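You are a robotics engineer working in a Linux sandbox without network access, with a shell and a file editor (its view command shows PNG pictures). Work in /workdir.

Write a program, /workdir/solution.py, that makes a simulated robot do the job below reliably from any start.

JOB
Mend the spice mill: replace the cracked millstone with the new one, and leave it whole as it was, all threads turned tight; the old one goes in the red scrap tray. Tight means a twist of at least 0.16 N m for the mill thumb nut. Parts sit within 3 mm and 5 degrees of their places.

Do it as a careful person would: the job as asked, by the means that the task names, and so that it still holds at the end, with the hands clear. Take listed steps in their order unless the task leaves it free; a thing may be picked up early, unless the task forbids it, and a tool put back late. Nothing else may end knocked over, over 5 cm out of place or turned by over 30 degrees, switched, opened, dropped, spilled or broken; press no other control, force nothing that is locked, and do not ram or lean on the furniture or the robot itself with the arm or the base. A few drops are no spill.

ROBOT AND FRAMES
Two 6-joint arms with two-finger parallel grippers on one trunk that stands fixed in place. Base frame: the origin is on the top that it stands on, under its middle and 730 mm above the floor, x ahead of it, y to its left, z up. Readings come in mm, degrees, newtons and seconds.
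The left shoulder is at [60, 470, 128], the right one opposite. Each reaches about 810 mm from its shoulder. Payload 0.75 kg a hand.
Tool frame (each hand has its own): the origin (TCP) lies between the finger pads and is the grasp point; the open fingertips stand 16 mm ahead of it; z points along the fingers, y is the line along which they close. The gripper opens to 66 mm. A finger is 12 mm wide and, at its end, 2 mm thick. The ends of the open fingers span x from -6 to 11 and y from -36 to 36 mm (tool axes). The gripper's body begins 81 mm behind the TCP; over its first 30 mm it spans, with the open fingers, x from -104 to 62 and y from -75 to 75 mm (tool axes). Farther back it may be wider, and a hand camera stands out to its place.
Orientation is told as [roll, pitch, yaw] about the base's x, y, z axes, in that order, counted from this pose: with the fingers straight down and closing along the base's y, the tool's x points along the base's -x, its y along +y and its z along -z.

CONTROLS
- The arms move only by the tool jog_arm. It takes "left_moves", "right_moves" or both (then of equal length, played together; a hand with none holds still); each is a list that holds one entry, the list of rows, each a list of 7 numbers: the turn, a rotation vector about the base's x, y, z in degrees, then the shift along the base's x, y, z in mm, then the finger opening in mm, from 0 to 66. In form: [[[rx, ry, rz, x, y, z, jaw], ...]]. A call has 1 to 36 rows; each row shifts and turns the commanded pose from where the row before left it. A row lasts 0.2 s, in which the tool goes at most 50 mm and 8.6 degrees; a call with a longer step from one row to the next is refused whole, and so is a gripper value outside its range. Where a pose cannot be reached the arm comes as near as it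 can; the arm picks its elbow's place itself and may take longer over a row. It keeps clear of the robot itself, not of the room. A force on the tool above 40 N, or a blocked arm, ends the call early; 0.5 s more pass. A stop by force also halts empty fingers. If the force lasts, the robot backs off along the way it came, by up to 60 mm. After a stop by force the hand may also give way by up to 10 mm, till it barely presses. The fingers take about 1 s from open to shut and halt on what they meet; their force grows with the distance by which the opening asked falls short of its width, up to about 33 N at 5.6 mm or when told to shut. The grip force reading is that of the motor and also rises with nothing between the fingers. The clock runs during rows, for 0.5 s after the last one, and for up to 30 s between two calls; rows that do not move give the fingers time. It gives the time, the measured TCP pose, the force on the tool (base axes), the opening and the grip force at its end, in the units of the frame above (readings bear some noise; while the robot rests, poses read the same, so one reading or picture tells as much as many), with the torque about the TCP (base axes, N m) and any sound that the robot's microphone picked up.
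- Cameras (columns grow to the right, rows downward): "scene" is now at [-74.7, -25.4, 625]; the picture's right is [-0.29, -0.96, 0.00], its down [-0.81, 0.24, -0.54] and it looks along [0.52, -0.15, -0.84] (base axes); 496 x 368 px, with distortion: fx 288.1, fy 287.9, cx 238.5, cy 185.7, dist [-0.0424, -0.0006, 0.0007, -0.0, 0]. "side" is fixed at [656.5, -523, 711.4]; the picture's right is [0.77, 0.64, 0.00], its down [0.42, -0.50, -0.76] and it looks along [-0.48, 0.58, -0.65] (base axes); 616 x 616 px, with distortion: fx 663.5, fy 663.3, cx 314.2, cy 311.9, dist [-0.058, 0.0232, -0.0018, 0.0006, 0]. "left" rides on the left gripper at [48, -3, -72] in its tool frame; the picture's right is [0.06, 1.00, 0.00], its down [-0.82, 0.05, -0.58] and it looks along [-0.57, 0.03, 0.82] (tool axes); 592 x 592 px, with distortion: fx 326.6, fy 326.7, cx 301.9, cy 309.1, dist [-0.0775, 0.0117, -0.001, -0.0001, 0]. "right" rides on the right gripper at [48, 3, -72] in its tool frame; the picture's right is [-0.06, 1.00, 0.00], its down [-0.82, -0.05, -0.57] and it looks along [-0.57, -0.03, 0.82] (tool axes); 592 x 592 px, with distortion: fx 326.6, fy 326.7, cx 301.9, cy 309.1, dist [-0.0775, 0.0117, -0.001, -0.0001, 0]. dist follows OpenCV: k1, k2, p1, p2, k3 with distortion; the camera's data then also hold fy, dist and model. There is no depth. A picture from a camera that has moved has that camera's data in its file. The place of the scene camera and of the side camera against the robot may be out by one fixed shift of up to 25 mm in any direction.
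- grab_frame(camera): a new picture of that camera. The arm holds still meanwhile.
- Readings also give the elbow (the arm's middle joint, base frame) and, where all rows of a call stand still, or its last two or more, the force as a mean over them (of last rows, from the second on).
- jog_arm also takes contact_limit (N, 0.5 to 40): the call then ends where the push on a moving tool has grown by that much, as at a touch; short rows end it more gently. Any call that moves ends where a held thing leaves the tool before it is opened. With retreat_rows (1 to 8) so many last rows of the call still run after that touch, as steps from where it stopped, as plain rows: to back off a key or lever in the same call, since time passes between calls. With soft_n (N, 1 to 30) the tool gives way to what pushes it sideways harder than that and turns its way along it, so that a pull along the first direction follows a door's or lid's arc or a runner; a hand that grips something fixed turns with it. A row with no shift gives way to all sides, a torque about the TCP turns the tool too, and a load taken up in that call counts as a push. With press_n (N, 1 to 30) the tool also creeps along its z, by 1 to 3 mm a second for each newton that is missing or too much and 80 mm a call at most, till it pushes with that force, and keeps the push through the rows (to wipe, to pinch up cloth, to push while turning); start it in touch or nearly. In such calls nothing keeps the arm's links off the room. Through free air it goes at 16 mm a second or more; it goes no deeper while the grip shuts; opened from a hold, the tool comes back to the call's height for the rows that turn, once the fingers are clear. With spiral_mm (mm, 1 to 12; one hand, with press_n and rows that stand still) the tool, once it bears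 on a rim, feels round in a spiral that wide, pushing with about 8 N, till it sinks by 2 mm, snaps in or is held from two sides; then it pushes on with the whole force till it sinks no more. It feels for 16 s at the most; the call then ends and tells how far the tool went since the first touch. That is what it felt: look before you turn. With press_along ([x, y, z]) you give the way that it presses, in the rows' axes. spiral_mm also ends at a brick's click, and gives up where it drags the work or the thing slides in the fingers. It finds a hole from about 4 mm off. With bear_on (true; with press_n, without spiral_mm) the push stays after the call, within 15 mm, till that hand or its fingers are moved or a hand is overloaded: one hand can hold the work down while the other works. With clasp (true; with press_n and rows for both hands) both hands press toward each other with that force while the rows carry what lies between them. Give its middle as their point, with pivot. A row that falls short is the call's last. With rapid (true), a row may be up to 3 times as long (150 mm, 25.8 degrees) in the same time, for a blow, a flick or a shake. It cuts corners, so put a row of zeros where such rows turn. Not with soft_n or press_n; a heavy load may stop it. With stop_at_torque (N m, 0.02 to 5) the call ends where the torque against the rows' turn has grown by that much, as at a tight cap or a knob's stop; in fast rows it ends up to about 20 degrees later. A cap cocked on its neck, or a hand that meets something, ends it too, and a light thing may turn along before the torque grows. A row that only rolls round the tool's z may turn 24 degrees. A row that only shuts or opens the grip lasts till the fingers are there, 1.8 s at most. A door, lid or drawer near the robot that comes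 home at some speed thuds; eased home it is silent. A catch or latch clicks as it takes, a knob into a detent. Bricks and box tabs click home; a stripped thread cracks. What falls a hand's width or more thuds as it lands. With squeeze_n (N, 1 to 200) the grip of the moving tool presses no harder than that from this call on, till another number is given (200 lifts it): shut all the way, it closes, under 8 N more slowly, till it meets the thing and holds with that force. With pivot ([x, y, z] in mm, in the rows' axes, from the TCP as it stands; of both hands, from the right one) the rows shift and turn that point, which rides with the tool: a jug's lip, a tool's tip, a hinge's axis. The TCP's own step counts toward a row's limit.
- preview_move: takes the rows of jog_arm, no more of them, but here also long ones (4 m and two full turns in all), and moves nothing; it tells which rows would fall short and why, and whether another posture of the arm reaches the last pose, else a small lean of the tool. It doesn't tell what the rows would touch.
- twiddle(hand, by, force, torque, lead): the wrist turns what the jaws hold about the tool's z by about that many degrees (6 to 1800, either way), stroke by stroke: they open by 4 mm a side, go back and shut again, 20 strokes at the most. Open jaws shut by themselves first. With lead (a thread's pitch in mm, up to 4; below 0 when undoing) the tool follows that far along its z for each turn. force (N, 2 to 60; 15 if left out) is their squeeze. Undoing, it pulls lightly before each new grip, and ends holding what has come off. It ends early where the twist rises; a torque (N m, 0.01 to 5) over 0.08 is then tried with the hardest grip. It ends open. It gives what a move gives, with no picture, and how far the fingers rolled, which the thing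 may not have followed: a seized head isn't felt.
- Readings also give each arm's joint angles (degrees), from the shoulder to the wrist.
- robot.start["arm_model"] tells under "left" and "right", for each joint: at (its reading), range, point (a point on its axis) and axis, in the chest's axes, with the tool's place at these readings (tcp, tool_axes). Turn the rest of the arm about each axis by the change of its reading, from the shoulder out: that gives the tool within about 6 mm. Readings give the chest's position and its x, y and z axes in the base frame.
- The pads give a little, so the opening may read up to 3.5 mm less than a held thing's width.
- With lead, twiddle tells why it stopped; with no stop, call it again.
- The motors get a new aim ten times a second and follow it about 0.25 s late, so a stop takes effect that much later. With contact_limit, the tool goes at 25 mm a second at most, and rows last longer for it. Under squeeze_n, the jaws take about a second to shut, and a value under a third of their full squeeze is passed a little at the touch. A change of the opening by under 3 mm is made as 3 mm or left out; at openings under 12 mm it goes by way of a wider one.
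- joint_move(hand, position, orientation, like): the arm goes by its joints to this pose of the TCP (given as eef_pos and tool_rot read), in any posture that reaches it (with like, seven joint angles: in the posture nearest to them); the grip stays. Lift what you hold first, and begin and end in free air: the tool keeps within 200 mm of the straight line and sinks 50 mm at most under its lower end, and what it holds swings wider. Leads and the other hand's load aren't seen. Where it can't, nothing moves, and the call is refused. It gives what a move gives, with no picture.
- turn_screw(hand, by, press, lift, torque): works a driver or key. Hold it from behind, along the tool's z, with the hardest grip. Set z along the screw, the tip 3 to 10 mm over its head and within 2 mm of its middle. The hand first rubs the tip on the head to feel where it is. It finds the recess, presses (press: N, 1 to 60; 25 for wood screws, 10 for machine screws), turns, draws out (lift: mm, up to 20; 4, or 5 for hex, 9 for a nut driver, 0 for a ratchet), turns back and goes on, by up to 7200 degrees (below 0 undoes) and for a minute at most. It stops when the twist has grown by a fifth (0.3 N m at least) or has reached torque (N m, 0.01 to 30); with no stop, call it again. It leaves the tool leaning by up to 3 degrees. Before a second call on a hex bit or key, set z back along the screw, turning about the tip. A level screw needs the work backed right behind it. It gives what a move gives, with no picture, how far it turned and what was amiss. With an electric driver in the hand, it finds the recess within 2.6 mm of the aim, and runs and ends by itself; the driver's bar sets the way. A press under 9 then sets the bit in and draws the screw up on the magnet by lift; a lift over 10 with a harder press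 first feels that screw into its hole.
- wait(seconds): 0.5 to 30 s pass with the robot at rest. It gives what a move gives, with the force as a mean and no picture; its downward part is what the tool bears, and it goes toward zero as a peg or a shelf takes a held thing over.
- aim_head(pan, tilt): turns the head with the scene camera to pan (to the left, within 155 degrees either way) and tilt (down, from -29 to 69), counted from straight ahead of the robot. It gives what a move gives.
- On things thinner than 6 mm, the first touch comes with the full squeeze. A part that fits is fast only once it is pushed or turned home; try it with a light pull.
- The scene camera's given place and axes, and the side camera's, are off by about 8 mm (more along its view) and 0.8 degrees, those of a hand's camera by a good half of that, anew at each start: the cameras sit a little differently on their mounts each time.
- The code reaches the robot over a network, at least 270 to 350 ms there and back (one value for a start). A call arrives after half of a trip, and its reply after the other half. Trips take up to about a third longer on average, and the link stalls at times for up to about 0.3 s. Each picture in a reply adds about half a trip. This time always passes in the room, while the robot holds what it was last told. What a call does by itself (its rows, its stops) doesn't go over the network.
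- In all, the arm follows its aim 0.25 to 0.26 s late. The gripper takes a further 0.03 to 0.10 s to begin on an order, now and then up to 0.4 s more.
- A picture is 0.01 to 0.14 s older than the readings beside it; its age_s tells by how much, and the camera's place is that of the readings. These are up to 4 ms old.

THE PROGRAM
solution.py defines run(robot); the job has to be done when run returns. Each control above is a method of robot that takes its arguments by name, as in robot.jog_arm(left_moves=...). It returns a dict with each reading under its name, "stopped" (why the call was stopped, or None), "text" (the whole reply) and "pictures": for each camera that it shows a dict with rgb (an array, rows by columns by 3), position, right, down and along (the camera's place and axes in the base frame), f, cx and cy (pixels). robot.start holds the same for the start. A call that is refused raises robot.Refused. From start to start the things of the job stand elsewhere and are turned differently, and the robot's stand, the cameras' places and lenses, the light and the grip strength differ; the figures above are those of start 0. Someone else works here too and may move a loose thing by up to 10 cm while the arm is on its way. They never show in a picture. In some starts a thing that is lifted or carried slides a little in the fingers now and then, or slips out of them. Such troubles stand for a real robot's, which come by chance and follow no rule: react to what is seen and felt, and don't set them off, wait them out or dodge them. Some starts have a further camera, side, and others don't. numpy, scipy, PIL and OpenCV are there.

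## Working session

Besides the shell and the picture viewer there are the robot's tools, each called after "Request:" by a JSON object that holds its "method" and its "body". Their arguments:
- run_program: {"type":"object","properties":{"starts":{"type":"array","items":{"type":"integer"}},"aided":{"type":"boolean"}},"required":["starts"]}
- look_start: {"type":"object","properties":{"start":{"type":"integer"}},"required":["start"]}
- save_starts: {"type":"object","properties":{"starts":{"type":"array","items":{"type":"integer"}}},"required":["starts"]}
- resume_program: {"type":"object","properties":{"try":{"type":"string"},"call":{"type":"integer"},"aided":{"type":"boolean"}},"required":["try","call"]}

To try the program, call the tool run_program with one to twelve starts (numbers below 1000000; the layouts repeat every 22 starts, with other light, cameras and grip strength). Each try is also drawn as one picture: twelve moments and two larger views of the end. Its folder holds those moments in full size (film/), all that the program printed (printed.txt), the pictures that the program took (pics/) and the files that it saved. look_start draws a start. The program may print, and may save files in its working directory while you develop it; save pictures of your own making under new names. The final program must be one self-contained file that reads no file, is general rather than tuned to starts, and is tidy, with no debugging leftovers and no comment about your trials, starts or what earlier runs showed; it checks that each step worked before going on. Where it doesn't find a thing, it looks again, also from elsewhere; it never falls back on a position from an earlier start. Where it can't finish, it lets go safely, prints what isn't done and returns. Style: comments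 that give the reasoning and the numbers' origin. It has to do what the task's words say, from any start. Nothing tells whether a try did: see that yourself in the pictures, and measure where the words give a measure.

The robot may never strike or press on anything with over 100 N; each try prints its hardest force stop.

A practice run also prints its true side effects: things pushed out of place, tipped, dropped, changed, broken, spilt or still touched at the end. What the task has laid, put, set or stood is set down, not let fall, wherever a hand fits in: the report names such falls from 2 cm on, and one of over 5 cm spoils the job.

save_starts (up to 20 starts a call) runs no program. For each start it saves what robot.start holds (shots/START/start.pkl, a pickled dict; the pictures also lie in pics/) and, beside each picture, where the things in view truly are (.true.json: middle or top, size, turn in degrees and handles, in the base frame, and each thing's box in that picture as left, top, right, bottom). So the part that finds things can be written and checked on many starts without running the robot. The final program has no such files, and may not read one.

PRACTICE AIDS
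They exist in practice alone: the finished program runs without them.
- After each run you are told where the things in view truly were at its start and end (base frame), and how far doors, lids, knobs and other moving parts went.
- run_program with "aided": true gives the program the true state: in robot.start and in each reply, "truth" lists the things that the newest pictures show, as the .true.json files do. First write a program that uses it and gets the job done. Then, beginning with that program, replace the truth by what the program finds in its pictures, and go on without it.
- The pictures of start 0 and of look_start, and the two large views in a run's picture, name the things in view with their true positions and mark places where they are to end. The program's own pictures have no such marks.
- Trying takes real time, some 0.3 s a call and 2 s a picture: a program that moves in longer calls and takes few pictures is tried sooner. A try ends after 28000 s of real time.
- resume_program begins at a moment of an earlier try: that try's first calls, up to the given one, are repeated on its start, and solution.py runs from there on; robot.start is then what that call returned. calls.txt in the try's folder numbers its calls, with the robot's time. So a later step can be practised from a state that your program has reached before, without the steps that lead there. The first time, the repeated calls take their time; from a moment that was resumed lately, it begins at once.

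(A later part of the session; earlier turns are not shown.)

```bash
cd /workdir && cat src/d_view.py src/e_hand.py
```

```text
# --------------------------------------------------------------------------
# Pictures, and fitting a shape's edges to them.
# --------------------------------------------------------------------------

class Fit:
    """A pose found in a picture.  'support' is the share of the edge points that
    should be in sight and do lie on an edge, 'spread' the covariance of the pose."""

    def __init__(self, at, support=0.0, count=0, score=0.0, spread=None):
        self.at, self.support, self.count, self.score, self.spread = at, support, count, score, spread


class View:
    """One picture with its camera.  'at' is the camera's pose (x right, y down,
    z ahead) and 'blinds' lists the (shape, pose) pairs that may hide things."""

    def __init__(self, picture):
        self.rgb = np.ascontiguousarray(picture['rgb'][..., :3])
        self.size = np.array(self.rgb.shape[1::-1])
        self.focal = np.array([picture['f'], picture.get('fy', picture['f'])], float)
        self.middle = np.array([picture['cx'], picture['cy']], float)
        self.lens = np.array(picture.get('dist', np.zeros(5)), float)
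        self.at = pose(picture['position'],
                       squared(np.column_stack([picture[axis] for axis in ('right', 'down', 'along')])))
        self.blinds = []
        # The square root gives edges in the shade a weight like that of lit ones.
        self.tone = cv2.GaussianBlur(16 * np.sqrt(self.rgb.astype(np.float32) + 4), (0, 0), 0.7)
        self.ridges = {}

    def project(self, points):
        local = (np.asarray(points, float) - self.at[:3, 3]) @ self.at[:3, :3]
        depth = np.maximum(local[..., 2], 1.0)
        x, y = local[..., 0] / depth, local[..., 1] / depth
        r2 = np.minimum(x * x + y * y, 3.0)
        k1, k2, p1, p2, k3 = self.lens
        gain = 1 + r2 * (k1 + r2 * (k2 + r2 * k3))
        return np.stack([x * gain + 2 * p1 * x * y + p2 * (r2 + 2 * x * x),
                         y * gain + 2 * p2 * x * y + p1 * (r2 + 2 * y * y)], -1) * self.focal + self.middle

    def on_level(self, pixels, z):
        """Where the rays through these pixels meet the height z."""
        matrix = np.array([[self.focal[0], 0, self.middle[0]], [0, self.focal[1], self.middle[1]], [0, 0, 1]])
        flat = cv2.undistortPoints(np.asarray(pixels, float).reshape(-1, 1, 2), matrix, self.lens)[:, 0]
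        rays = np.column_stack([flat, np.ones(len(flat))]) @ self.at[:3, :3].T
        return self.at[:3, 3] + rays * ((z - self.at[2, 3]) / np.minimum(rays[:, 2], -1e-3))[:, None]

    def holds(self, pixels, margin=0):
        return ((pixels >= margin) & (pixels <= self.size - 1 - margin)).all(-1)

    def in_sight(self, points, blinds):
        """Which points lie in the picture with no solid between them and the lens."""
        seen = self.holds(self.project(points), 5)
        towards = self.at[:3, 3] - points
        far = length(towards)
        # Fine steps near the point, where its own part hides it; coarser ones beyond.
        steps = np.cumsum(np.linspace(0.6, 3.4, 130))
        for shape, at in blinds:
            ids = np.flatnonzero(seen)
            share = np.minimum(steps / far[ids, None], 0.9)
            path = points[ids, None] + share[..., None] * towards[ids, None]
            seen[ids] = ~shape.solid(carry(inverse(at), path)).any(1)
        return seen

    def outline(self, shape, at, blinds=()):
        """The shape's edge points in sight, in its own frame, with their tangents."""
        edges = shape.edges(carry(inverse(at), self.at[:3, 3]))
        points, tangents = (np.vstack(part) for part in zip(*edges))
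        own = [] if isinstance(shape, Fingers) else [(shape, at)]
        seen = self.in_sight(carry(at, points), own + list(blinds) + self.blinds)
        return points[seen], tangents[seen]

    def across(self, points, tangents, at):
        """Pixels of edge points, and unit normals of the edges there."""
        pixels = self.project(carry(at, points))
        along = self.project(carry(at, points + 0.1 * tangents)) - pixels
        return pixels, along[:, ::-1] * [1, -1] / (length(along)[:, None] + 1e-9)

    def steps_across(self, pixels, normals, reach):
        """Offsets and weights of the four clearest colour steps along each normal."""
        offsets = np.arange(-reach - 1, reach + 1.01, 0.5)
        probes = pixels[:, None] + offsets[:, None] * normals[:, None]
        along = (normals[:, ::-1] * [1, -1])[:, None]
        profile = sum(cv2.remap(self.tone, (probes + k * along).astype(np.float32), None, cv2.INTER_LINEAR,
                                borderMode=cv2.BORDER_REPLICATE) for k in (-1.5, -0.5, 0.5, 1.5)) / 4
        slope = length(profile[:, 2:] - profile[:, :-2])
        before, here, after = slope[:, :-2], slope[:, 1:-1], slope[:, 2:]
        peaks = np.where((here >= after) & (here > before), here, 0)
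        exact = offsets[2:-2] + 0.25 * (before - after) / np.minimum(before - 2 * here + after, -1e-6)
        best = np.argsort(-peaks, 1)[:, :4]
        strength = np.take_along_axis(peaks, best, 1)
        # Grain stays under a slope of about 2.5 a pixel; from 14 on a step is beyond doubt.
        weight = np.sqrt(np.clip((strength - 2.5) / 11.5, 0, 1))
        return np.where(strength > 0, np.take_along_axis(exact, best, 1), 0), weight

    def ridge_maps(self, slack):
        """Edge strength for eight directions, each edge widened by 'slack' pixels."""
        if slack not in self.ridges:
            soft = cv2.GaussianBlur(self.tone, (0, 0), 1.0)
            dx, dy = cv2.Sobel(soft, -1, 1, 0) / 8, cv2.Sobel(soft, -1, 0, 1) / 8
            slopes = np.array([length(dx * np.float32(c) + dy * np.float32(s))
                               for c, s, _ in (heading(22.5 * k) for k in range(8))])
            clear = np.sqrt(np.clip((slopes - 1.5) / 9, 0, 1)) * (slopes / (slopes.max(0) + 1e-6)) ** 8
            disc = cv2.getStructuringElement(cv2.MORPH_ELLIPSE, (2 * slack + 1,) * 2)
            self.ridges[slack] = np.array([cv2.blur(cv2.dilate(layer, disc), (slack + 1 | 1,) * 2)
                                           for layer in clear])
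        return self.ridges[slack]

    def sweep(self, shape, guess, shifts, blinds=(), slack=2, keep=4):
        """Coarse search: the best few distinct poses among the guess's shifts."""
        points, tangents = self.outline(shape, guess, blinds)
        if len(points) < 10:
            return [(0.0, guess)]
        points, tangents = (part[::len(points) // 250 + 1] for part in (points, tangents))
        normals = self.across(points, tangents, guess)[1]
        layer = np.round(np.degrees(np.arctan2(normals[:, 1], normals[:, 0])) / 22.5).astype(int) % 8
        pixels = np.round(self.project(carry(guess, points) + shifts[:, None])).astype(int)
        inside = self.holds(pixels)
        pixels = np.clip(pixels, 0, self.size - 1)
        scores = (self.ridge_maps(slack)[layer, pixels[..., 1], pixels[..., 0]] * inside).mean(1)
        found = []
        for _ in range(keep):
            best = scores.argmax()
            if scores[best] <= 0:
                break
            found.append((scores[best], pose(shifts[best]) @ guess))
            scores[abs(pixels[:, ::10] - pixels[best, ::10]).max(-1).mean(1) < 2 * slack + 1] = 0
        return found or [(0.0, guess)]

    def refine(self, shape, start, prior, doubt, blinds=(), reaches=(7, 4, 2.5)):
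        """Pull the shape's edges onto the picture's.  'doubt' gives the standard
        deviations of the prior pose: three shifts, three turns about its middle."""
        at, stiffness = start, np.diag(1 / np.asarray(doubt, float) ** 2)
        middle = shape.height / 2 * UP
        for stage, reach in enumerate(reaches):
            if stage != 1:
                points, tangents = self.outline(shape, at, blinds)
            if len(points) < 10:
                return Fit(start)
            anchors, normals = self.across(points, tangents, at)
            offsets, weights = self.steps_across(anchors, normals, reach)
            rows = np.arange(len(points))
            for width in reach * np.array([0.6, 0.45, 0.33, 0.27]):
                world, pivot = carry(at, points), carry(at, middle)
                pixels = self.project(world)
                gaps = offsets - ((pixels - anchors) * normals).sum(1)[:, None]
                belief = weights * np.exp(-0.5 * (gaps / width) ** 2)
                choice = belief.argmax(1)
                gap, belief = gaps[rows, choice], belief[rows, choice]
                moves = [np.broadcast_to(axis, world.shape) for axis in np.eye(3)]
                moves += [np.cross(np.radians(axis), world - pivot) for axis in np.eye(3)]
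                slopes = np.column_stack([((self.project(world + 0.05 * move) - pixels) * normals).sum(1) / 0.05
                                          for move in moves])
                # Neighbouring points share their errors, so each counts as if good to 1.5 px.
                weighted = slopes.T * belief / 1.5 ** 2
                strayed = np.r_[pivot - carry(prior, middle), turn_vector(at @ inverse(prior))]
                firmness = weighted @ slopes + stiffness
                at = nudged(at, np.linalg.solve(firmness, weighted @ gap - stiffness @ strayed), pivot)
        support = np.mean((abs(gap) < 1.0) & (belief > 0.15))
        penalty = 0.5 * strayed @ stiffness @ strayed
        return Fit(at, support, len(points), (belief.sum() - penalty) / (len(points) + 10), np.linalg.inv(firmness))

    def find(self, shape, prior, doubt, within=0.0, yaws=(0,), blinds=(), tries=3):
        """Search up to 'within' mm sideways and over some yaws, then refine."""
        starts = [(1.0, prior)]
        if within:
            # Steps of about three pixels, coarser (with wider edges) for a wide search.
            pixel = length(carry(prior, shape.height / 2 * UP) - self.at[:3, 3]) / self.focal[0]
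            slack = int(np.clip(within / pixel / 25, 2, 5))
            ticks = np.arange(0, within + 1e-6, 1.4 * slack * pixel)
            ticks = np.r_[-ticks[:0:-1], ticks]
            shifts = np.array([(x, y, 0) for x in ticks for y in ticks])
            starts = [start for yaw in yaws for start in
                      self.sweep(shape, prior @ upright((0, 0, 0), yaw), shifts, blinds, slack, tries)]
            starts = sorted(starts, key=lambda start: -start[0])[:tries]
        return max((self.refine(shape, start, prior, doubt, blinds) for _, start in starts),
                   key=lambda fit: fit.score)

    def settle(self, shape, fit, prior, doubt, pivot, blinds=()):
        """Rings look much alike when a part is tilted and shifted together, so a fit
        can stick there.  Jog it about a point of the part for as long as that helps."""
        for size in (1.0, 1.0, 0.5, 0.5):
            point, before = carry(fit.at, pivot), fit
            sight = (point - self.at[:3, 3]) / length(point - self.at[:3, 3])
            jogs = np.array([[*(4 * sight), 0, 0, 0], [0, 0, 0, *(5 * self.at[:3, 0])],
                             [0, 0, 0, *(5 * np.cross(self.at[:3, 0], UP))]])
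            fit = max([fit] + [self.refine(shape, nudged(fit.at, size * jog, point), prior, doubt, blinds, (10, 5, 2.5))
                               for jog in (*jogs, *-jogs)], key=lambda other: other.score)
            if fit.score < before.score + 0.01 and fit.support > 0.6:
                break
        return fit


# --------------------------------------------------------------------------
# Arms.  The joints truly stand some degrees off their readings, so each hand
# learns these offsets, and its camera's seat, from its own pictures.
# --------------------------------------------------------------------------

OPEN = 66.0


def gap_between(start, end, point=(0, 0, 0)):
    """Shift of a point that rides with the pose, and the turn, from start to end."""
    return np.r_[carry(end, point) - carry(start, point), turn_vector(end[:3, :3] @ start[:3, :3].T)]


def eased(rows):
    """Shares of a move that starts and ends softly and at its fastest would take so many rows."""
    count = int(1.6 * rows) + 1
    return (1 - np.cos(np.pi * np.arange(1, count + 1) / count)) / 2


class Arm:
    """One arm's kinematics, from the robot's own model."""

    MOVING = [0, 1, 3, 4, 5, 6]   # waist, shoulder, elbow, forearm, wrist, roll

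    def __init__(self, start, side):
        model = start['arm_model'][side]
        chest = pose(start['chest position'], squared(np.transpose(start['chest axes'])))
        zero, points, axes = (np.array(model[key], float)[self.MOVING] for key in ('at', 'point', 'axis'))
        # The left arm is the right one's mirror image; here both count their turns alike.
        self.sense = np.where([1, 0, 0, 1, 0, 1], np.sign(axes[0, 2]), 1)
        self.zero = zero * self.sense
        self.points = carry(chest, points)
        self.axes = axes @ chest[:3, :3].T * (self.sense / length(axes))[:, None]
        self.tool = chest @ pose(model['tcp'], squared(np.transpose(model['tool_axes'])))
        self.shoulder = self.points[1]

    def forward(self, joints, point=(0, 0, 0)):
        """The tool's pose, and how a point of the tool moves with each joint."""
        at, points, axes = np.eye(4), [], []
        for place, axis, angle in zip(self.points, self.axes, joints - self.zero):
            points.append(carry(at, place))
            axes.append(at[:3, :3] @ axis)
            rotation = turn(axis * angle)
            at = at @ pose(place - rotation @ place, rotation)
        at = at @ self.tool
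        return at, np.vstack([np.radians(np.cross(axes, carry(at, point) - points)).T, np.transpose(axes)])

    def solve(self, goal, joints):
        for _ in range(25):
            at, slopes = self.forward(joints)
            step = np.linalg.solve(slopes.T @ slopes + 1e-4 * np.eye(6), slopes.T @ gap_between(at, goal))
            joints = joints + step / max(1.0, abs(step).max() / 25)
            if abs(step).max() < 1e-3:
                break
        return joints

    def posture(self, goal):
        """The elbow-up posture for a pose with the fingers more or less down."""
        waist = bearing(carry(goal, [0, 0, -200]) - self.shoulder)   # the wrist is 200 mm behind the TCP
        joints = self.solve(goal, np.array([waist, 15, 70, 0, 95, wrap(waist - bearing(-goal[:3, 0]))]))
        return np.r_[joints[:5], wrap(joints[5])]

    def stretch(self, goal):
        """From the shoulder to the wrist; the arm is straight at 605 mm."""
        return length(carry(goal, [0, 0, -200]) - self.shoulder)

    def stance(self, place, point, lean=0.0, roll=0.0):
        """The pose that brings a point of the tool to a place, with the fingers
        down but leaning away from the shoulder, and the last joint at 'roll'."""
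        outwards = bearing(place - self.shoulder)
        rotation = turn(-lean * heading(outwards + 90)) @ turn((outwards - roll) * UP) @ FINGERS_DOWN
        return pose(place - rotation @ point, rotation)

    def lean_for(self, places, point):
        """The least lean that keeps the elbow bent at all these places."""
        return next((lean for lean in range(0, 45, 5)
                     if all(self.stretch(self.stance(place, point, lean)) < 575 for place in places)), 45)


class Hand:
    """An arm with its gripper and camera.  Poses are true ones, as far as known.

    A Kalman filter holds six joint offsets, the camera's shift and turn on its
    mount, and the mill's x, y and yaw, the one landmark that every look shares."""

    # Twice the spread that the task states: degrees for the joints, then mm and degrees.
    DOUBT = np.array([1.0, 1.2, 1.2, 2.5, 3.0, 2.5, 6, 6, 6, 0.5, 0.5, 0.5, 40, 40, 20])
    # A joint that reverses stands still for about 1.4 times this much of its command.
    SLACK = np.array([0.2, 0.9, 0.6, 0, 0.5, 0])

    def __init__(self, robot, side):
        self.robot, self.side, self.arm = robot, side, Arm(robot.start, side)
        self.state, self.spread = np.zeros(15), np.diag(self.DOUBT ** 2)
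        self.joints = self.arm.zero
        self.note(robot.start)
        self.aim = self.seen_from = self.joints
        self.mount = inverse(self.arm.forward(self.joints)[0]) @ View(robot.start['pictures'][side]).at
        self.goal = self.at            # where the last move was to end
        self.jaw = OPEN                # the opening asked for
        self.load = None               # the part that is held
        self.grip = None               # its pose in the tool frame
        self.held_width = None         # the opening with which it is held
        self.trained = False           # whether the offsets have been learnt
        self.scene_shift = np.zeros(3) # from the scene camera's places to this hand's
        self.course = np.zeros(6)      # the way each joint last ran

    def note(self, reply):
        self.reply = reply
        rotation = Rotation.from_euler('xyz', reply[self.side + '_tool_rot'], degrees=True).as_matrix()
        self.joints = self.arm.solve(pose(reply[self.side + '_eef_pos'], rotation @ FINGERS_DOWN),
                                     np.array(reply[self.side + '_joint angles'])[Arm.MOVING] * self.arm.sense)
        self.width = reply[self.side + '_width']
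        self.force = np.array(reply[self.side + '_wrist_force'])
        self.twist = float(np.dot(reply[self.side + '_wrist_torque'], (rotation @ FINGERS_DOWN)[:, 2]))
        return reply

    def tool_for(self, state):
        return self.arm.forward(self.joints + state[:6])[0]

    def camera_for(self, state):
        return self.tool_for(state) @ nudged(self.mount, state[6:12], self.mount[:3, 3])

    @staticmethod
    def mill_for(state):
        return upright([*state[12:14], 0], state[14])

    @property
    def at(self):
        return self.tool_for(self.state)

    @property
    def mill(self):
        return self.mill_for(self.state)

    def expect_mill(self, at):
        """Forget where the mill stood and start again from this guess."""
        self.state[12:] = *at[:2, 3], yaw_of(at)
        self.spread[12:, :] = self.spread[:, 12:] = 0
        self.spread[12:, 12:] = np.diag(self.DOUBT[12:] ** 2)

    def loosen(self, by):
        """The mill may have been nudged by about this many mm and half as many degrees."""
        self.spread[12:, 12:] += np.diag(np.square([by, by, by / 2]))

    def look(self):
        view = View(self.robot.grab_frame(camera=self.side)['pictures'][self.side])
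        # The joints creep on a little after a move; the picture's pose is the newer reading.
        self.joints = self.arm.solve(view.at @ inverse(self.mount), self.joints)
        view.at = self.camera_for(self.state)
        view.blinds = [(Fingers(self.width + (2 if self.load else 0)), self.at)]
        return view

    def learn(self, view, shape, fit, expected, floor):
        """Update the filter with a fit whose pose should be expected(state).
        'floor' is the error of the fit that its spread does not show."""
        # The offsets change with posture: about 0.1 degree for each 10 of travel.
        travel = min(length((self.joints - self.seen_from)[:5]), 30)
        self.spread[:6, :6] += np.eye(6) * (0.02 + 0.006 * travel) ** 2
        self.seen_from = self.joints
        seen, middle = inverse(view.at) @ fit.at, shape.height / 2 * UP

        def misfit(state):
            return gap_between(self.camera_for(state) @ seen, expected(state), middle)

        state = self.state
        for _ in range(3):
            miss = misfit(state)
            slopes = np.column_stack([(misfit(state + 0.01 * step) - miss) / 0.01 for step in np.eye(15)])
            gain = self.spread @ slopes.T @ np.linalg.inv(
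                slopes @ self.spread @ slopes.T + fit.spread + np.diag(np.square(floor)))
            state = self.state - gain @ (miss + slopes @ (self.state - state))
        self.state, self.spread = state, (np.eye(15) - gain @ slopes) @ self.spread
        camera = self.camera_for(state)
        view.blinds = [(blind, camera @ inverse(view.at) @ at) for blind, at in view.blinds]
        view.at, fit.at = camera, camera @ seen

    def reset_aim(self):
        """Rows only tell steps; a move by joints gives the command a known value."""
        self.aim = self.joints
        self.note(self.robot.joint_move(hand=self.side, position=self.reply[self.side + '_eef_pos'],
                                        orientation=self.reply[self.side + '_tool_rot'],
                                        like=self.reply[self.side + '_joint angles']))

    def play(self, aims, **options):
        """Command these postures, one a row, with the present opening."""
        poses = [self.arm.forward(self.aim)[0]]
        for aim in aims:
            step = aim - self.aim
            self.course = np.where(abs(step) > 0.03, np.sign(step), self.course)
            # A row may go 50 mm and 8.6 degrees, or 24 degrees if it only rolls.
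            gap = gap_between(poses[-1], self.arm.forward(aim)[0])
            count = int(max(length(gap[:3]) / 47, length(gap[3:]) / (8.2 if step[:5].any() else 23))) + 1
            poses += [self.arm.forward(self.aim + step * (k + 1) / count)[0] for k in range(count)]
            self.aim = aim
        rows = [[*np.roll(gap_between(a, b), 3).tolist(), float(self.jaw)] for a, b in zip(poses, poses[1:])]
        for first in range(0, len(rows), 36):
            self.note(self.robot.jog_arm(**{self.side + '_moves': [rows[first:first + 36]]}, **options))
            if self.reply['stopped']:
                self.aim = self.joints   # a stop sets the command to the measured pose
                raise Trouble(self.reply['stopped'])
            if self.load and self.width < self.held_width - 2.5:
                raise Trouble(f'the {self.load.name} has slipped')

    def sag(self, at):
        """The hand hangs 11 mm below its command at a reach of 470 mm, and that
        grows with the square of the reach."""
        return length((at[:3, 3] - self.arm.shoulder)[:2]) ** 2 / 20000

    def go(self, goal, pace=35.0, **options):
        """A straight move, eased at both ends, of at most 'pace' mm a row."""
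        self.goal, goal = goal, raised(goal, self.sag(goal))
        first, last = self.aim + self.state[:6], self.arm.posture(goal)
        start = self.arm.forward(first)[0]
        sweep = max(length(gap_between(start, goal)[3:]), abs(last[5] - last[0] - first[5] + first[0]))
        aims = []
        for share in eased(max(length(goal[:3, 3] - start[:3, 3]) / pace, sweep / 7.5)):
            # The turn is blended by joints, so that the roll never passes its stop.
            joints = first + share * (last - first)
            place = start[:3, 3] + share * (goal[:3, 3] - start[:3, 3])
            aims.append(self.arm.solve(pose(place, self.arm.forward(joints)[0][:3, :3]), joints) - self.state[:6])
        self.play(aims, **options)

    def roll(self, angle, pace=22.0, **options):
        """Turn the last joint alone; above zero is clockwise as seen from above."""
        self.play([self.aim + [0, 0, 0, 0, 0, share * angle] for share in eased(abs(angle) / pace)], **options)

    def step(self, goal, point=(0, 0, 0), gain=0.5, reverse=False):
        """One fine step, which also makes up a share of the last one's error.  The
        joints stick and slip by about 0.6 mm, so a gain near 1 would set them swinging.
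        Turning a heavy joint back upsets the hand by a millimetre or two, so it keeps
        on the way it last ran unless the move itself leads back or it is far off."""
        at, slopes = self.arm.forward(self.joints + self.state[:6], point)
        onward = gap_between(self.goal, goal, point)
        lacking, leading = (np.linalg.solve(slopes, gap) * self.course for gap in (gap_between(at, goal, point), onward))
        turning = lacking < -self.SLACK * np.where(reverse | (leading < -0.02), 0.4, 1.2)
        bound = np.where(turning, -self.course, self.course) * self.SLACK
        wanted = onward + gain * gap_between(at, self.goal, point)
        weights = 1 / np.array([0.25, 0.25, 0.5, 0.3, 0.3, 0.3])
        change = lsq_linear(slopes * weights[:, None], wanted * weights,
                            (np.where(bound > 0, 0, -8), np.where(bound < 0, 0, 8))).x
        rows, self.goal = int(length(slopes[:3] @ change) / 4) + 1, goal
        self.play([self.aim + bound * turning + change * (row + 1) / rows for row in range(rows)])

    def descend(self, goal, point, along=UP):
        """Bring the open fingers down in fine steps.  They may touch just short of the goal."""
        height, free = gap_between(goal, self.goal, point)[:3] @ along, min(self.force[2], 3)
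        for left in (*np.linspace(height, 5, int(max(height - 1, 5) / 5.5) + 1)[1:], 2.5, 0):
            self.step(pose(left * along) @ goal, point)
            behind = gap_between(self.goal, self.at, point)[2]
            if behind > 7 or (behind > 0.3 and self.force[2] > free + 8):
                self.shove([[0, 0, 1.5 + behind, 0, 0, 0]])
                if left + behind > 5:
                    raise Trouble('the fingers have met something')
                return

    def rise(self, height, point=(0, 0, 0)):
        """Straight up: short steps while the joints reverse, then longer ones.  Their
        slack lets the hand lag by 8 mm; the heaviest part pulls with 8 N, the mill with 15."""
        start, risen = self.at, 0.0
        self.goal = start
        for stride in (3, 3, 4, 5, 7, *[11] * int(height / 10)):
            if risen < height:
                risen = min(height, risen + stride)
                self.step(raised(start, risen), point, reverse=True)
                dbg(' rise', risen, gap_between(self.goal, self.at, point), fz(self))
                if self.goal[2, 3] - self.at[2, 3] > (5 if self.force[2] < -13 else 18):
                    raise Trouble('the hand is held back')

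    def shove(self, changes, point=(0, 0, 0)):
        """Move the command alone, by each of these changes from where it is now."""
        command, aims = self.arm.forward(self.aim + self.state[:6])[0], [self.aim + self.state[:6]]
        for change in np.array(changes, float):
            aims.append(self.arm.solve(nudged(command, change, carry(command, point)), aims[-1]))
        self.play(np.array(aims[1:]) - self.state[:6])

    @property
    def hang(self):
        """How far the hand is below its command."""
        return self.arm.forward(self.aim)[0][2, 3] - self.arm.forward(self.joints)[0][2, 3]

    def aside(self, goal, share):
        """The pose drawn back towards the shoulder and round the waist."""
        outwards = bearing(goal[:3, 3] - self.arm.shoulder)
        return pose(share * (0.8 * heading(outwards + 90) - heading(outwards))) @ goal

    def set_jaw(self, opening, **options):
        self.jaw = float(np.clip(opening, 0, OPEN))
        self.play([self.aim], **options)
```

```bash
cd /workdir && cat src/f_scene.py && sed -n 1,260p src/g_job.py
```

```text
# --------------------------------------------------------------------------
# The table as a whole: colours laid out on a ground plan.
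# --------------------------------------------------------------------------

CELL = 5.0
GROUND = np.stack(np.meshgrid(np.arange(-450, 850, CELL), np.arange(-850, 850, CELL), [0.0], indexing='ij'), -1)[:, :, 0]


def cell_of(place):
    """Index into a ground plan."""
    index = np.round((np.asarray(place)[..., :2] - GROUND[0, 0, :2]) / CELL).astype(int)
    return tuple(np.moveaxis(np.clip(index, 0, np.array(GROUND.shape[:2]) - 1), -1, 0))


def disc(radius):
    return cv2.getStructuringElement(cv2.MORPH_ELLIPSE, (2 * int(radius / CELL) + 1,) * 2)


def room_round(blocked):
    """For each cell, the distance to the nearest blocked one."""
    return CELL * cv2.distanceTransform((~blocked).astype(np.uint8), cv2.DIST_L2, 5)


class Plan:
    """What one picture shows of the table."""

    def __init__(self, view):
        self.view = view
        # Colours are logarithms of red and blue over green, counted from those of
        # the green table top; so light and colour cast drop out.
        light = np.log(cv2.GaussianBlur(view.rgb.astype(np.float32), (0, 0), 1) + 6)
        tints = np.dstack([light[..., 0] - light[..., 1], light[..., 2] - light[..., 1], light[..., 1]])
        lit = tints[::3, ::3][light[::3, ::3, 1] > np.log(45)]
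        green = -lit[:, 0] - 0.25 * np.maximum(lit[:, 1], -0.4)
        table = np.median(lit[green >= np.percentile(green, 80)], 0)
        table = np.median(lit[abs(lit - table)[:, :2].max(1) < 0.1], 0)
        red, blue, bright = np.moveaxis(tints - table, -1, 0)
        # Measured from the table's: stone and paper +0.17 in both; brass +0.4 and
        # under -0.3; the tray over +0.9 in red.  The table strays by 0.08 and 0.11.
        self.masks = {'table': (red > -0.15) & (red < 0.085) & (blue > -0.3) & (blue < 0.09) & (bright > -1.1),
                      'white': (red > 0.05) & (red < 0.3) & (blue > 0.07) & (blue < 0.4) & (bright > 0),
                      'brass': (red > 0.2) & (red < 0.7) & (blue < -0.2) & (bright > -0.9),
                      'red': (red > 0.6) & (blue > -0.5) & (bright > -1.6),
                      'blue': (red < -0.3) & (blue > 0.4)}
        self.bare = cv2.morphologyEx(self.layer('table', 0), cv2.MORPH_OPEN, disc(10)) > 0.5
        cells = np.argwhere(cv2.morphologyEx(self.bare.astype(np.uint8), cv2.MORPH_OPEN, disc(25)))
        self.top = np.zeros(self.bare.shape, np.uint8)
        if len(cells):
            cv2.fillConvexPoly(self.top, cv2.convexHull(cells[:, ::-1].astype(np.int32)), 1)

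    def layer(self, colour, z):
        """Which cells show this colour, for things at the height z."""
        points = GROUND + z * UP
        local = (points - self.view.at[:3, 3]) @ self.view.at[:3, :3]
        seen = cv2.remap(self.masks[colour].astype(np.float32), self.view.project(points).astype(np.float32),
                         None, cv2.INTER_NEAREST, borderValue=0)
        return seen * (local[..., 2] > 0.6 * length(local[..., :2]))

    def patches(self, colour, z, radius, keep=4):
        """Middles of patches of this colour and size on the table, the clearest first."""
        inner, outer = disc(radius), disc(1.7 * radius)
        layer = self.layer(colour, z)
        inside, whole = (cv2.filter2D(layer, -1, kernel.astype(np.float32)) for kernel in (inner, outer))
        clear = inside / inner.sum() - 2 * (whole - inside) / (outer.sum() - inner.sum())
        clear *= cv2.dilate(self.top, disc(30))
        found = []
        while len(found) < keep and clear.max() > 0.15:
            found.append(GROUND[np.unravel_index(clear.argmax(), clear.shape)])
            clear[length(GROUND - found[-1]) < 1.5 * radius] = 0
        return found

    def find(self, shape, colour, z, radius, yaws, least=0.55):
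        """The best fit of a shape among the patches of its colour, or None."""
        fits = [self.view.find(shape, upright(place), (25, 25, 15, 1.5, 1.5, 180), 40, yaws, tries=5)
                for place in self.patches(colour, z, radius)]
        return max((fit for fit in fits if fit.support > least), key=lambda fit: fit.score, default=None)

    def leaflet(self):
        """The cells taken up or hidden by the tall paper leaflet: white, and twice a stone's size."""
        white = cv2.morphologyEx(self.layer('white', 0), cv2.MORPH_CLOSE, disc(20))
        labels = cv2.connectedComponents(cv2.morphologyEx(white, cv2.MORPH_OPEN, disc(15)).astype(np.uint8))[1]
        on_table = np.bincount(labels[self.top > 0], minlength=labels.max() + 1) * CELL ** 2
        return (on_table[labels] > 11000) & (labels > 0)


# --------------------------------------------------------------------------
# The bench: what is where, and how a hand sees, takes and puts a part.
# --------------------------------------------------------------------------

PAD = np.array([2.0, 0.0, 11.0])   # where the pads bear, in the tool frame: they toe in at their tips
CLEAR = SPINDLE_TOP + 16           # a height that passes over the spindle and the crank's knob
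LOW = 90.0                         # a height that passes over the parts on the table
ROLL = 162.0                       # the last joint stops at 170 degrees either way
HEAD = (0, 68)                     # pan and tilt at which the scene camera takes in most of the table


class Bench:

    def __init__(self, robot):
        self.robot = robot
        self.hands = [Hand(robot, side) for side in ('left', 'right')]
        self.hand = None          # the hand that is at work
        self.old_stone = Part('cracked millstone', STONE, 42, 52, 29, 26, 200, (163,), 60)
        self.new_stone = Part('new millstone', STONE, 42, 52, 29, 26, 200, (163,), 60)
        self.sleeve = Part('drive sleeve', SLEEVE, 12.4, 85, 44, 20, 200, (154, 93), 60)
        self.hood = Part('mill hood', HOOD, 49.8, 33.8, 62, 46, 200, (52,))
        self.hopper = Part('mill hopper', HOPPER, 28.7, 92, 26, 57.4, 15, (102,))
        self.crank = Part('mill crank', CRANK, 45, 140.3, 8.5, 26, 200, (151,), 360)
        self.nut = Part('mill thumb nut', NUT, 14.9, 152.8, 9.5, 30, 200, (163,))
        self.fitted = [self.old_stone, self.sleeve, self.hood, self.hopper, self.crank, self.nut]
        self.parts = self.fitted + [self.new_stone]
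        self.mill = None          # the mill as the scene camera first saw it
        self.tray = None
        self.shift = np.zeros(3)  # from the scene camera's places to those noted for the tray and the parts
        self.crank_yaw = None     # the way the crank pointed at first, in the mill's frame
        self.leaflet = None       # for each cell of a ground plan, the distance to the leaflet
        self.inland = None        # and that to the table's edge
        self.bare = None          # the cells that were bare table at first

    # ---- Seeing from the head ----

    def survey(self):
        """The table as the head sees it, with the arms out of the picture unless they hold a part."""
        for hand in self.hands:
            if not hand.load:
                self.rest(hand)
        return Plan(View(self.robot.grab_frame(camera='scene')['pictures']['scene']))

    def find_things(self):
        """Find the mill, the tray and the new stone, turning the head if need be."""
        mill = tray = stone = None
        for pan, tilt in (HEAD, (0, 55), (30, 62), (-30, 62), (60, 68), (-60, 68)):
            self.robot.aim_head(pan=pan, tilt=tilt)
            plan = self.survey()
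            if (pan, tilt) == HEAD:
                self.leaflet, self.inland, self.bare = room_round(plan.leaflet()), room_round(plan.top == 0), plan.bare
            mill = mill or plan.find(self.mill_shape([self.crank]), 'brass', 70, 52, range(0, 90, 15))
            tray = tray or plan.find(TRAY, 'red', 15, 78, range(0, 180, 15))
            stone = stone or plan.find(STONE, 'white', 25, 42, (0, 20, 40))
            if mill and tray and stone:
                break
        else:
            raise Trouble('the mill, the tray or the new stone is not in view')
        if (pan, tilt) != HEAD:
            self.robot.aim_head(pan=HEAD[0], tilt=HEAD[1])
        dbg('scene', mill.at[:3, 3], mill.support, tray.at[:3, 3], tray.support, stone.at[:3, 3], stone.support)
        self.mill, self.tray, self.new_stone.at = mill.at, flat(tray.at), flat(stone.at)

    def strays(self, part):
        """Places of things on what was bare table, other than the known parts; the nearest first."""
        new = cv2.erode(self.bare.astype(np.uint8), disc(5)) & ~self.survey().bare
        _, _, sizes, middles = cv2.connectedComponentsWithStats(new.astype(np.uint8))
        places = [(GROUND[int(row), int(column)] + self.shift) * [1, 1, 0]
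                  for (column, row), size in zip(middles[1:], sizes[1:, 4]) if size > 8]
        known = [other.at[:3, 3] for other in self.parts if other is not part and other not in self.fitted]
        places = [place for place in places if all(length((place - other)[:2]) > 45 for other in known)]
        dbg(' strays', places)
        return sorted(places, key=lambda place: length(place - part.at[:3, 3]))

    def free_spot(self, part, hands):
        """One of these hands, and for it a place with bare table for the part and the fingers
        round it, in easy reach and near the mill.  The place is as the scene camera has it."""
        plan, mill = self.survey(), self.hand.mill[:3, 3] - self.shift
        room, need = room_round(~plan.bare), max(part.radius + 22, 58)
        # The gripper's body needs 130 mm from tall things: the leaflet, the mill, the robot's post.
        spots = GROUND[(room > need - 15) & (length(GROUND) > 140) & (length(GROUND - mill) < 600)]
        cells, best = cell_of(spots), (np.inf, None, None)
        for hand in hands if len(spots) else ():
            shoulder = hand.arm.shoulder * [1, 1, 0]
            reach, arm, way = length(spots - shoulder), *(np.linspace(end, spots, 12) for end in (shoulder, mill))
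            tall = np.minimum(self.leaflet[cell_of(arm)].min(0), self.leaflet[cell_of(way[4:])].min(0))
            lacks = [(30, need - room[cells]), (3, 110 - self.inland[cells]), (10, reach - 480), (10, 130 - tall),
                     (20, 145 - length(arm - mill).min(0)), (8, 125 - length(way).min(0)),
                     (10, 230 - length(way - shoulder).min(0))]
            cost = (length(spots - mill) + abs(reach - 350) + 2 * self.effort(hand) + 80 * (hand is not self.hand)
                    + sum(weight * np.maximum(0, lack) for weight, lack in lacks))
            # The waist stops at 175 degrees, so places right behind the shoulder are out.
            cost[(reach < 200) | (reach > 560) | (spots[:, 0] < shoulder[0] - 0.8 * reach)] = np.inf
            if cost.min() < best[0]:
                best = cost.min(), hand, spots[cost.argmin()]
        if not best[1]:
            raise Trouble('there is no free place on the table')
        dbg(' spot', best[1].side, best[2], room[cell_of(best[2])], best[0])
        return best[1:]

    # ---- Seeing from the hand ----

    def mill_shape(self, without=()):
        return Shape([BASE] + [(part.shape, part.on_mill) for part in self.fitted if part not in without], 163)

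    def see_fingers(self, view):
        """The fingers in the hand's picture tell how its camera sits.  Their cut-outs
        also fit fairly well, so the search goes on until nearly every edge point fits."""
        hand, fingers = self.hand, Fingers(self.hand.width)
        view.blinds = []
        shifts = itertools.product((0, -4, 4, -8, 8), (0, -4, 4, -8, 8), (0, -7, 7, -14, 14))
        for shift in sorted(shifts, key=lambda shift: length(np.divide(shift, (1, 1, 2)))):
            fit = view.refine(fingers, pose(view.at[:3, :3] @ shift) @ hand.at, hand.at,
                              (6, 6, 6, 0.7, 0.7, 0.7), reaches=(14, 7, 3, 2))
            if fit.support > 0.92:
                dbg(' fingers', gap_between(hand.at, fit.at), fit.support)
                hand.learn(view, fingers, fit, hand.tool_for, (0.3, 0.3, 0.4, 0.15, 0.15, 0.15))
                break
        view.blinds = [(fingers, hand.at)]
        return fit.support > 0.92

    def see_mill(self, view, doubt=3.0, without=()):
        """Fit the mill, expected within about 'doubt' mm, and learn from it."""
        hand, shape = self.hand, self.mill_shape(without)
        doubts = (doubt,) * 2 + (min(doubt, 15),) + (min(1 + doubt / 5, 4),) * 2 + (1 + doubt / 2,)
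        fit = max((view.find(shape, raised(hand.mill, lift), doubts, 2.5 * doubt, (0, -20, 20) if doubt > 20 else (0,))
                   for lift in ((0, -15, 15) if doubt > 10 else (0,))), key=lambda fit: fit.score)
        dbg(' mill', gap_between(hand.mill, fit.at, 150 * UP), fit.support, fit.count, tru('spice mill base'))
        # A true fit has 0.55 to 0.9 of its points on edges, a chance one under 0.35.
        if fit.support < (0.55 if doubt > 10 else 0.45) or fit.count < 40:
            return False
        moved = length(gap_between(hand.mill, fit.at)[[0, 1, 5]])
        if hand.trained and moved > 3:
            hand.loosen(moved)
        hand.learn(view, shape, fit, hand.mill_for, (0.3, 0.3, 0.5, 0.2, 0.2, 0.3))
        return True

    def see_part(self, view, part, guess, within, yaws=(0,), blinds=(), slant=3):
        doubt = (max(within, 2),) * 2 + (1 + slant, slant, slant, 8 if len(yaws) == 1 else 180)
        fit = view.find(part.shape, guess, doubt, within, yaws, blinds, tries=4)
        fit = view.settle(part.shape, fit, guess, doubt, part.hold * UP, blinds)
        dbg(' part', part.name, fit.at[:3, 3], gap_between(guess, fit.at), fit.support, fit.count, tru(part.name))
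        return fit if fit.support > 0.6 and fit.count > 30 else None

    def see_on_mill(self, view, part, yaws=(0,)):
        """Measure how a part sits on the mill.  One picture gives depth to 1.5 mm only,
        so a part that is about at its seat is fitted again at just that height."""
        mill, blinds = self.hand.mill, [(self.mill_shape([part]), self.hand.mill)]
        fit = self.see_part(view, part, mill @ part.on_mill, 3, yaws, blinds)
        if fit and part is not self.nut and abs(fit.at[2, 3] - part.seat) < 3.5:
            level = raised(flat(fit.at), part.seat)
            droop = 4 if part is self.crank else 0.3
            fit = view.refine(part.shape, fit.at, level, (3, 3, 0.2, droop, droop, 8), blinds)
        if fit:
            part.on_mill = inverse(mill) @ fit.at
        return fit

    def see_load(self):
        """Look, and measure how the held part sits in the fingers; it may have slid in them."""
        hand, part = self.hand, self.hand.load
        view, doubt, fits = hand.look(), (3, 3, 3, 6, 6, 6), []
        # The fingers centre what they hold.
        guess = hand.at @ pose([0, -carry(hand.grip, part.hold * UP)[1], 0]) @ hand.grip
        for slide, (swing, spin) in itertools.product(np.arange(0, part.shape.height - part.hold + 4, 6),
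                                                      ((0, 0), (10, 0), (-10, 0), (0, 12), (0, -12))):
            start = nudged(guess, np.r_[-slide * guess[:3, 2], swing * hand.at[:3, 1] + spin * guess[:3, 2]],
                           carry(hand.at, PAD))
            fit = view.refine(part.shape, start, start, doubt, reaches=(12, 6, 2.5))
            fits.append(view.settle(part.shape, fit, start, doubt, part.hold * UP))
            if fits[-1].support > 0.72:
                break
        fit = max(fits, key=lambda fit: fit.score)
        dbg(' load', part.name, gap_between(guess, fit.at), fit.support, fit.count, (inverse(hand.at) @ fit.at)[:3, 3], np.degrees((inverse(hand.at) @ fit.at)[:2, 2]), tru(part.name), len(fits))
        if fit.support < 0.55:
            raise Trouble(f'the {part.name} is not in the hand')
        hand.grip, hand.held_width = inverse(hand.at) @ fit.at, hand.width
        view.blinds.append((part.shape, fit.at))
        return view

    # ---- Getting about ----

    def rest(self, hand):
        """Straight ahead of its shoulder and high up, an arm is out of the way and out of the picture."""
        goal = hand.arm.stance(hand.arm.shoulder * [1, 1, 0] + [330, 0, 320], np.zeros(3))
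        if length(hand.at[:2, 3] - goal[:2, 3]) > 60:
            up = raised(hand.at, max(0, 320 - hand.at[2, 3]))
            if hand.arm.stretch(up) < 580:
                hand.go(up)
            hand.go(goal)

    def underside(self, at):
        """The height of the lowest point of the fingers and their load."""
        hand = self.hand
        tips = carry(at, [0, 0, 20])[2]
        return min(tips, (at @ hand.grip)[2, 3] - 3) if hand.load else tips

    def travel(self, goal):
        """Up, then across to above the goal, then down to it."""
        hand = self.hand
        start, end = hand.at[:3, 3], goal[:3, 3]
        if length((end - start)[:2]) > 30 or length(gap_between(hand.at, goal)[3:]) > 20:
            way = np.linspace(start, end, 20)
            level = CLEAR if length((way - hand.mill[:3, 3])[:, :2]).min() < 150 else LOW
            if self.underside(hand.at) < level - 8:
                hand.go(raised(hand.at, level - self.underside(hand.at)), pace=20)
            over = raised(goal, max(0, level - self.underside(goal)))
            # At the end of its reach the arm has to begin the way down a little early.
            while hand.arm.stretch(over) > max(580, hand.arm.stretch(goal)):
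                over = pose(-10 * heading(bearing(end - hand.arm.shoulder))) @ over
            hand.go(over)
        if abs(gap_between(hand.goal, goal)).max() > 0.1:
            hand.go(goal, pace=25)

    def approach(self, goal, point):
        """Come to rest in free air at this pose, slantwise from above, so that
        all joints have taken up their slack and none has to come back."""
        hand = self.hand
        self.travel(hand.aside(raised(goal, 48), 14))
        hand.go(hand.aside(raised(goal, 16), 4), pace=12)
        for height, share, gain in ((8, 1.5, 0.9), (3, 0.4, 0.6), (0, 0, 0.5)):
            hand.step(hand.aside(raised(goal, height), share), point, gain)
        dbg(' approach', gap_between(goal, hand.at, point))

    def look_at(self, place, height, roll=0.0):
        """A picture with this place about in the middle of the part below the fingers."""
        arm, point = self.hand.arm, np.array([-15, 0, height])
        self.travel(arm.stance(place, point, arm.lean_for([place + 15 * UP], point + [15, 0, 0]), roll))
        return self.hand.look()

    def overlook(self, roll=0.0, height=135.0):
        return self.look_at(carry(self.hand.mill, 90 * UP), height, roll)

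    def find_mill(self):
        """Look at the mill from above; if it has been moved, search wider and from other sides."""
        self.hand.jaw = OPEN
        for roll, height, doubt in ((0, 135, 4), (0, 165, 15), (0, 165, 45), (60, 165, 45), (-60, 165, 45)):
            view = self.overlook(roll, height)
            if self.see_mill(view, doubt):
                if doubt > 10:
                    view = self.overlook()
                    self.see_mill(view)
                return view
        raise Trouble('the mill is not in view')

    def train(self):
        """Look at the mill from four sides with three openings, to learn the hand's offsets."""
        hand, fingers_seen = self.hand, False
        unknown = [self.crank] if self.crank_yaw is None else []
        hand.expect_mill(self.mill)
        for roll, height, opening, doubt in ((0, 160, 30, 15), (65, 145, 50, 5), (-65, 145, 66, 5), (0, 130, 66, 3)):
            hand.jaw = opening
            view = self.overlook(roll, height)
            fingers_seen |= self.see_fingers(view)
            if not any(self.see_mill(view, wider, unknown) for wider in (doubt, 15, 45)):
                raise Trouble('the mill is not in view')
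        if not fingers_seen:
            raise Trouble('the fingers cannot be made out')
        if length((hand.mill - self.mill)[:2, 3]) > 45:
```

```bash
cd /workdir && sed -n 260,490p src/g_job.py
```

```text
        if length((hand.mill - self.mill)[:2, 3]) > 45:
            # The mill itself has been moved since the head saw it.
            shape = self.mill_shape([self.crank])
            fit = self.survey().view.find(shape, hand.mill, (25, 25, 15, 1.5, 1.5, 5), 40, tries=5)
            self.mill = fit.at if fit.support > 0.5 else hand.mill
        hand.trained, hand.scene_shift = True, hand.mill[:3, 3] - self.mill[:3, 3]
        dbg(' state', hand.state)

    def effort(self, hand, *places):
        """A hand's way to the farthest of the mill and these places; far more if the leaflet stands in it."""
        ways = [np.linspace(hand.arm.shoulder, place, 30) for place in (self.mill[:3, 3], *places)]
        return max(length((way[-1] - way[0])[:2]) + 1000 * (self.leaflet[cell_of(way)].min() < 30) for way in ways)

    def nearest(self, *places):
        return min(self.hands, key=lambda hand: self.effort(hand, *places))

    def use(self, hand):
        """Work on with this hand; the other one goes to rest."""
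        if self.hand and self.hand.load:
            return
        if hand is not self.hand:
            if self.hand:
                self.rest(self.hand)
            self.hand = hand
            dbg('USE', hand.side)
            if hand.trained:
                hand.loosen(4)
                self.find_mill()
        if not hand.trained:
            self.train()
        # The two hands' ideas of a place differ by some centimetres.
        change, self.shift = pose((hand.scene_shift - self.shift) * [1, 1, 0]), hand.scene_shift
        self.tray = change @ self.tray
        for part in self.parts:
            part.at = change @ part.at

    # ---- Taking ----

    def pad(self, part):
        """The nut is held on the roll axis, so that it can be turned."""
        return PAD - [1.2, 0, 0] if part is self.nut else PAD

    def grasp(self, part, at, lean, roll=0.0):
        """The tool's pose for holding a part that has this pose."""
        # Fingers that lean far dip one corner of their tips, so they go a little higher.
        arm, place = self.hand.arm, carry(at, (part.hold + max(0, lean - 25) / 8) * UP)
        if part is self.crank:
            # Along the crank, or up to 25 degrees off where the last joint would be at its stop.
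            roll = np.clip(wrap(bearing(place - arm.shoulder) - yaw_of(at)), -155, 155)
        slant = np.cross(UP, at[:3, 2])
        return nudged(arm.stance(place, self.pad(part), lean, roll), np.r_[0, 0, 0, np.degrees(slant)], place)

    def lean(self, part, *places):
        """The lean at which the hand can take a part over the spindle and to these places."""
        over = carry(self.hand.mill, (SPINDLE_TOP + part.hold + 55) * UP)
        places = [over] + [place * [1, 1, 0] + (part.hold + 80) * UP for place in places]
        return 0 if part in (self.nut, self.crank) else self.hand.arm.lean_for(places, PAD)

    def hover(self, part):
        """How far above the grasp the fingertips are well over the part's top."""
        return part.shape.height - part.hold + 13

    def close(self, part, at, squeeze=None):
        hand = self.hand
        hand.set_jaw(0, squeeze_n=squeeze or part.squeeze)
        dbg(' close', part.name, gap_between(hand.goal, hand.at), hand.width, hand.reply[hand.side + '_grip_force'])
        if not -4.5 < hand.width - part.width < 2:
            raise Trouble(f'the fingers did not close on the {part.name}')
        hand.load, hand.grip, hand.held_width = part, inverse(hand.at) @ at, hand.width

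    def open(self):
        hand = self.hand
        part, hand.load = hand.load, None
        hand.set_jaw(part.width + 18)

    def lose(self, part, at):
        """Note that a part is no longer where it was thought to be."""
        if part in self.fitted:
            self.fitted.remove(part)
        part.lost, part.at = True, flat(at)

    def check_on_mill(self, part):
        """Look from where the hand is, and measure the mill and this part on it."""
        view = self.hand.look()
        if not self.see_mill(view):
            self.find_mill()
            raise Trouble('the mill has moved')
        if not self.see_on_mill(view, part):
            self.lose(part, self.hand.mill @ part.on_mill)
            raise Trouble(f'the {part.name} is not in its place')

    def grasp_on_mill(self, part, lean=0, roll=0.0):
        hand = self.hand
        hand.jaw = min(OPEN, part.width + 20)

        def goal():
            return self.grasp(part, hand.mill @ upright(part.on_mill[:3, 3], yaw_of(part.on_mill)), lean, roll)

        self.approach(raised(goal(), self.hover(part)), PAD)
        self.check_on_mill(part)
        if length(gap_between(hand.goal, goal(), PAD)[[0, 1, 5]]) > 7:
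            raise Trouble(f'the {part.name} has moved')
        hand.descend(goal(), PAD)
        self.close(part, hand.mill @ part.on_mill)

    def locate(self, part):
        """A part that has gone missing near the mill may be on the spindle."""
        hand = self.hand
        if length((part.at - hand.mill)[:2, 3]) < 60:
            view = self.find_mill()
            fits = [self.see_part(view, part, upright(carry(hand.mill, height * UP), yaw_of(part.at)), 5,
                                  range(0, part.period or 1, 15), [(self.mill_shape(), hand.mill)], 6)
                    for height in (part.seat, *part.tight)]
            fit = max(filter(None, fits), key=lambda fit: fit.score, default=None)
            if fit:
                part.on_mill = inverse(hand.mill) @ fit.at
                self.fitted.append(part)
        part.lost = False

    def spot(self, part, place, roll):
        """Whether a look at this place shows the part there or round about."""
        hand = self.hand
        view = self.look_at(place * [1, 1, 0] + part.shape.height * UP, 120, roll)
        # The mill's bed and the other stone look much like a stone.
        others = [hand.mill] + [other.at for other in self.parts
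                                if other.shape is part.shape and other is not part and other not in self.fitted]
        for within in (25, 120):
            fit = self.see_part(view, part, upright(place * [1, 1, 0] + 3 * UP, yaw_of(part.at)), within,
                                range(0, part.period or 1, 15), [(self.mill_shape(), hand.mill)], 10)
            if fit and all(length((fit.at - other)[:2, 3]) > 40 for other in others):
                part.at = fit.at
                return True
        return False

    def find_on_table(self, part):
        """Look for a part where it was last seen; then at whatever is new on the table."""
        self.hand.jaw = OPEN
        last = part.at[:3, 3]
        if not (any(self.spot(part, last, roll) for roll in (0, 80, -80))
                or any(self.spot(part, place, 0) for place in self.strays(part)[:4])):
            part.lost = True
            raise Trouble(f'the {part.name} is not in view')

    def pick_up(self, part, lean):
        dbg('PICK UP', part.name, lean)
        hand = self.hand
        hand.jaw = min(OPEN, part.width + 20)
        self.approach(pose(self.hover(part) * part.at[:3, 2]) @ self.grasp(part, part.at, lean), PAD)
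        fit = self.see_part(hand.look(), part, part.at, 6)
        if not fit or length(gap_between(part.at, fit.at, part.hold * UP)[:2]) > 6:
            raise Trouble(f'the {part.name} has moved')
        part.at = fit.at
        hand.descend(self.grasp(part, part.at, lean), PAD, part.at[:3, 2])
        self.close(part, part.at)
        hand.rise(15, PAD)
        self.see_load()

    # ---- Putting ----

    def lower(self, at, tight, last, guided=-np.inf):
        """Lower the held part along the z of the pose 'at', slowly near the heights in
        'tight', down to the height 'last'.  Gives whether something held it up.  Below
        the height 'guided' the mill leads the part, and the hand goes along with that."""
        hand = self.hand
        mouth, line = hand.grip[:3, 3], at @ inverse(hand.grip)
        height, free = hand.goal[2, 3] - line[2, 3], [np.clip(hand.force, -4, 3)]
        while height > last:
            if height < guided:
                drift = gap_between(hand.goal, hand.at, mouth)[:3] * [1, 1, 0]
                sideways = (hand.force - np.median(free[:6], 0)) * [1, 1, 0]
                # The arm gives about a millimetre to the newton; readings stray by 3 N.
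                give = 0.4 * sideways * max(0, 1 - 3 / (length(sideways) + 1e-6))
                hand.goal, line = pose(drift) @ hand.goal, pose(drift + give) @ line
            height -= np.clip(min([height - z - 4 for z in tight if height > z - 4.5], default=0), 1.5, 7)
            hand.step(raised(line, height), mouth)
            # A joint may just have stuck; then a little more push sets it going.
            for push in range(5):
                behind = gap_between(hand.goal, hand.at, mouth)[2]
                dbg(' again' if push else ' lower', height, gap_between(hand.goal, hand.at, mouth), fz(hand), hand.hang)
                if behind > 0.3 and hand.force[2] > np.median(free, 0)[2] + 8 or push == 4:
                    return True
                if behind < 2.5:
                    break
                hand.step(hand.goal, mouth)
            free.append(hand.force)
        return False

    def held_as(self, place, yaw=None, period=None, roll=0.0):
        """The held part's pose upright at a place, with the last joint at 'roll', or as
        nearly so as the wanted yaw, give or take whole periods, allows."""
        hand = self.hand
        natural = (yaw_of(hand.at @ hand.grip) + bearing(place - hand.arm.shoulder)
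                   - bearing(hand.at[:3, 1]) + 90 - roll)
        return upright(place, natural + (wrap(yaw - natural, period) if period else 0))

    def bring(self, at):
        """Bring the held part to this pose, in free air."""
        self.approach(at @ inverse(self.hand.grip), self.hand.grip[:3, 3])

    def ease_off(self, share=1.5):
        """Take back the push with which the held part was set down."""
        hand = self.hand
        hand.shove([[0, 0, share * max(0, hand.at[2, 3] - hand.goal[2, 3]), 0, 0, 0]])

    def let_go(self):
        hand, part = self.hand, self.hand.load
        part.at = hand.at @ hand.grip
        self.open()
        dbg(' opened', gap_between(part.at, hand.at @ hand.grip), tru(part.name))
        hand.rise(10, PAD)
        hand.go(raised(hand.at, self.hover(part) + 5), pace=10)

    def set_down(self, place, floor=0.0):
        """Stand the held part at a place, and see that it stands there."""
        hand, part = self.hand, self.hand.load
        dbg('SET DOWN', part.name, place)
        self.see_load()
        if not self.lower(self.held_as(place * [1, 1, 0]), (floor + 3, floor - 3), floor - 12):
            raise Trouble(f'the {part.name} did not touch down')
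        dbg(' touched', (hand.at @ hand.grip)[2, 3], tru(part.name))
        if (hand.at @ hand.grip)[2, 3] > floor + 9:
            raise Trouble(f'something is in the way of the {part.name}')
        self.ease_off()
        self.let_go()
        view = hand.look()
        fit = self.see_part(view, part, part.at, 6)
        if not fit:
            self.lose(part, part.at)
            raise Trouble(f'the {part.name} does not stand where it was put')
        part.at, part.hand = fit.at, hand
        return view
```

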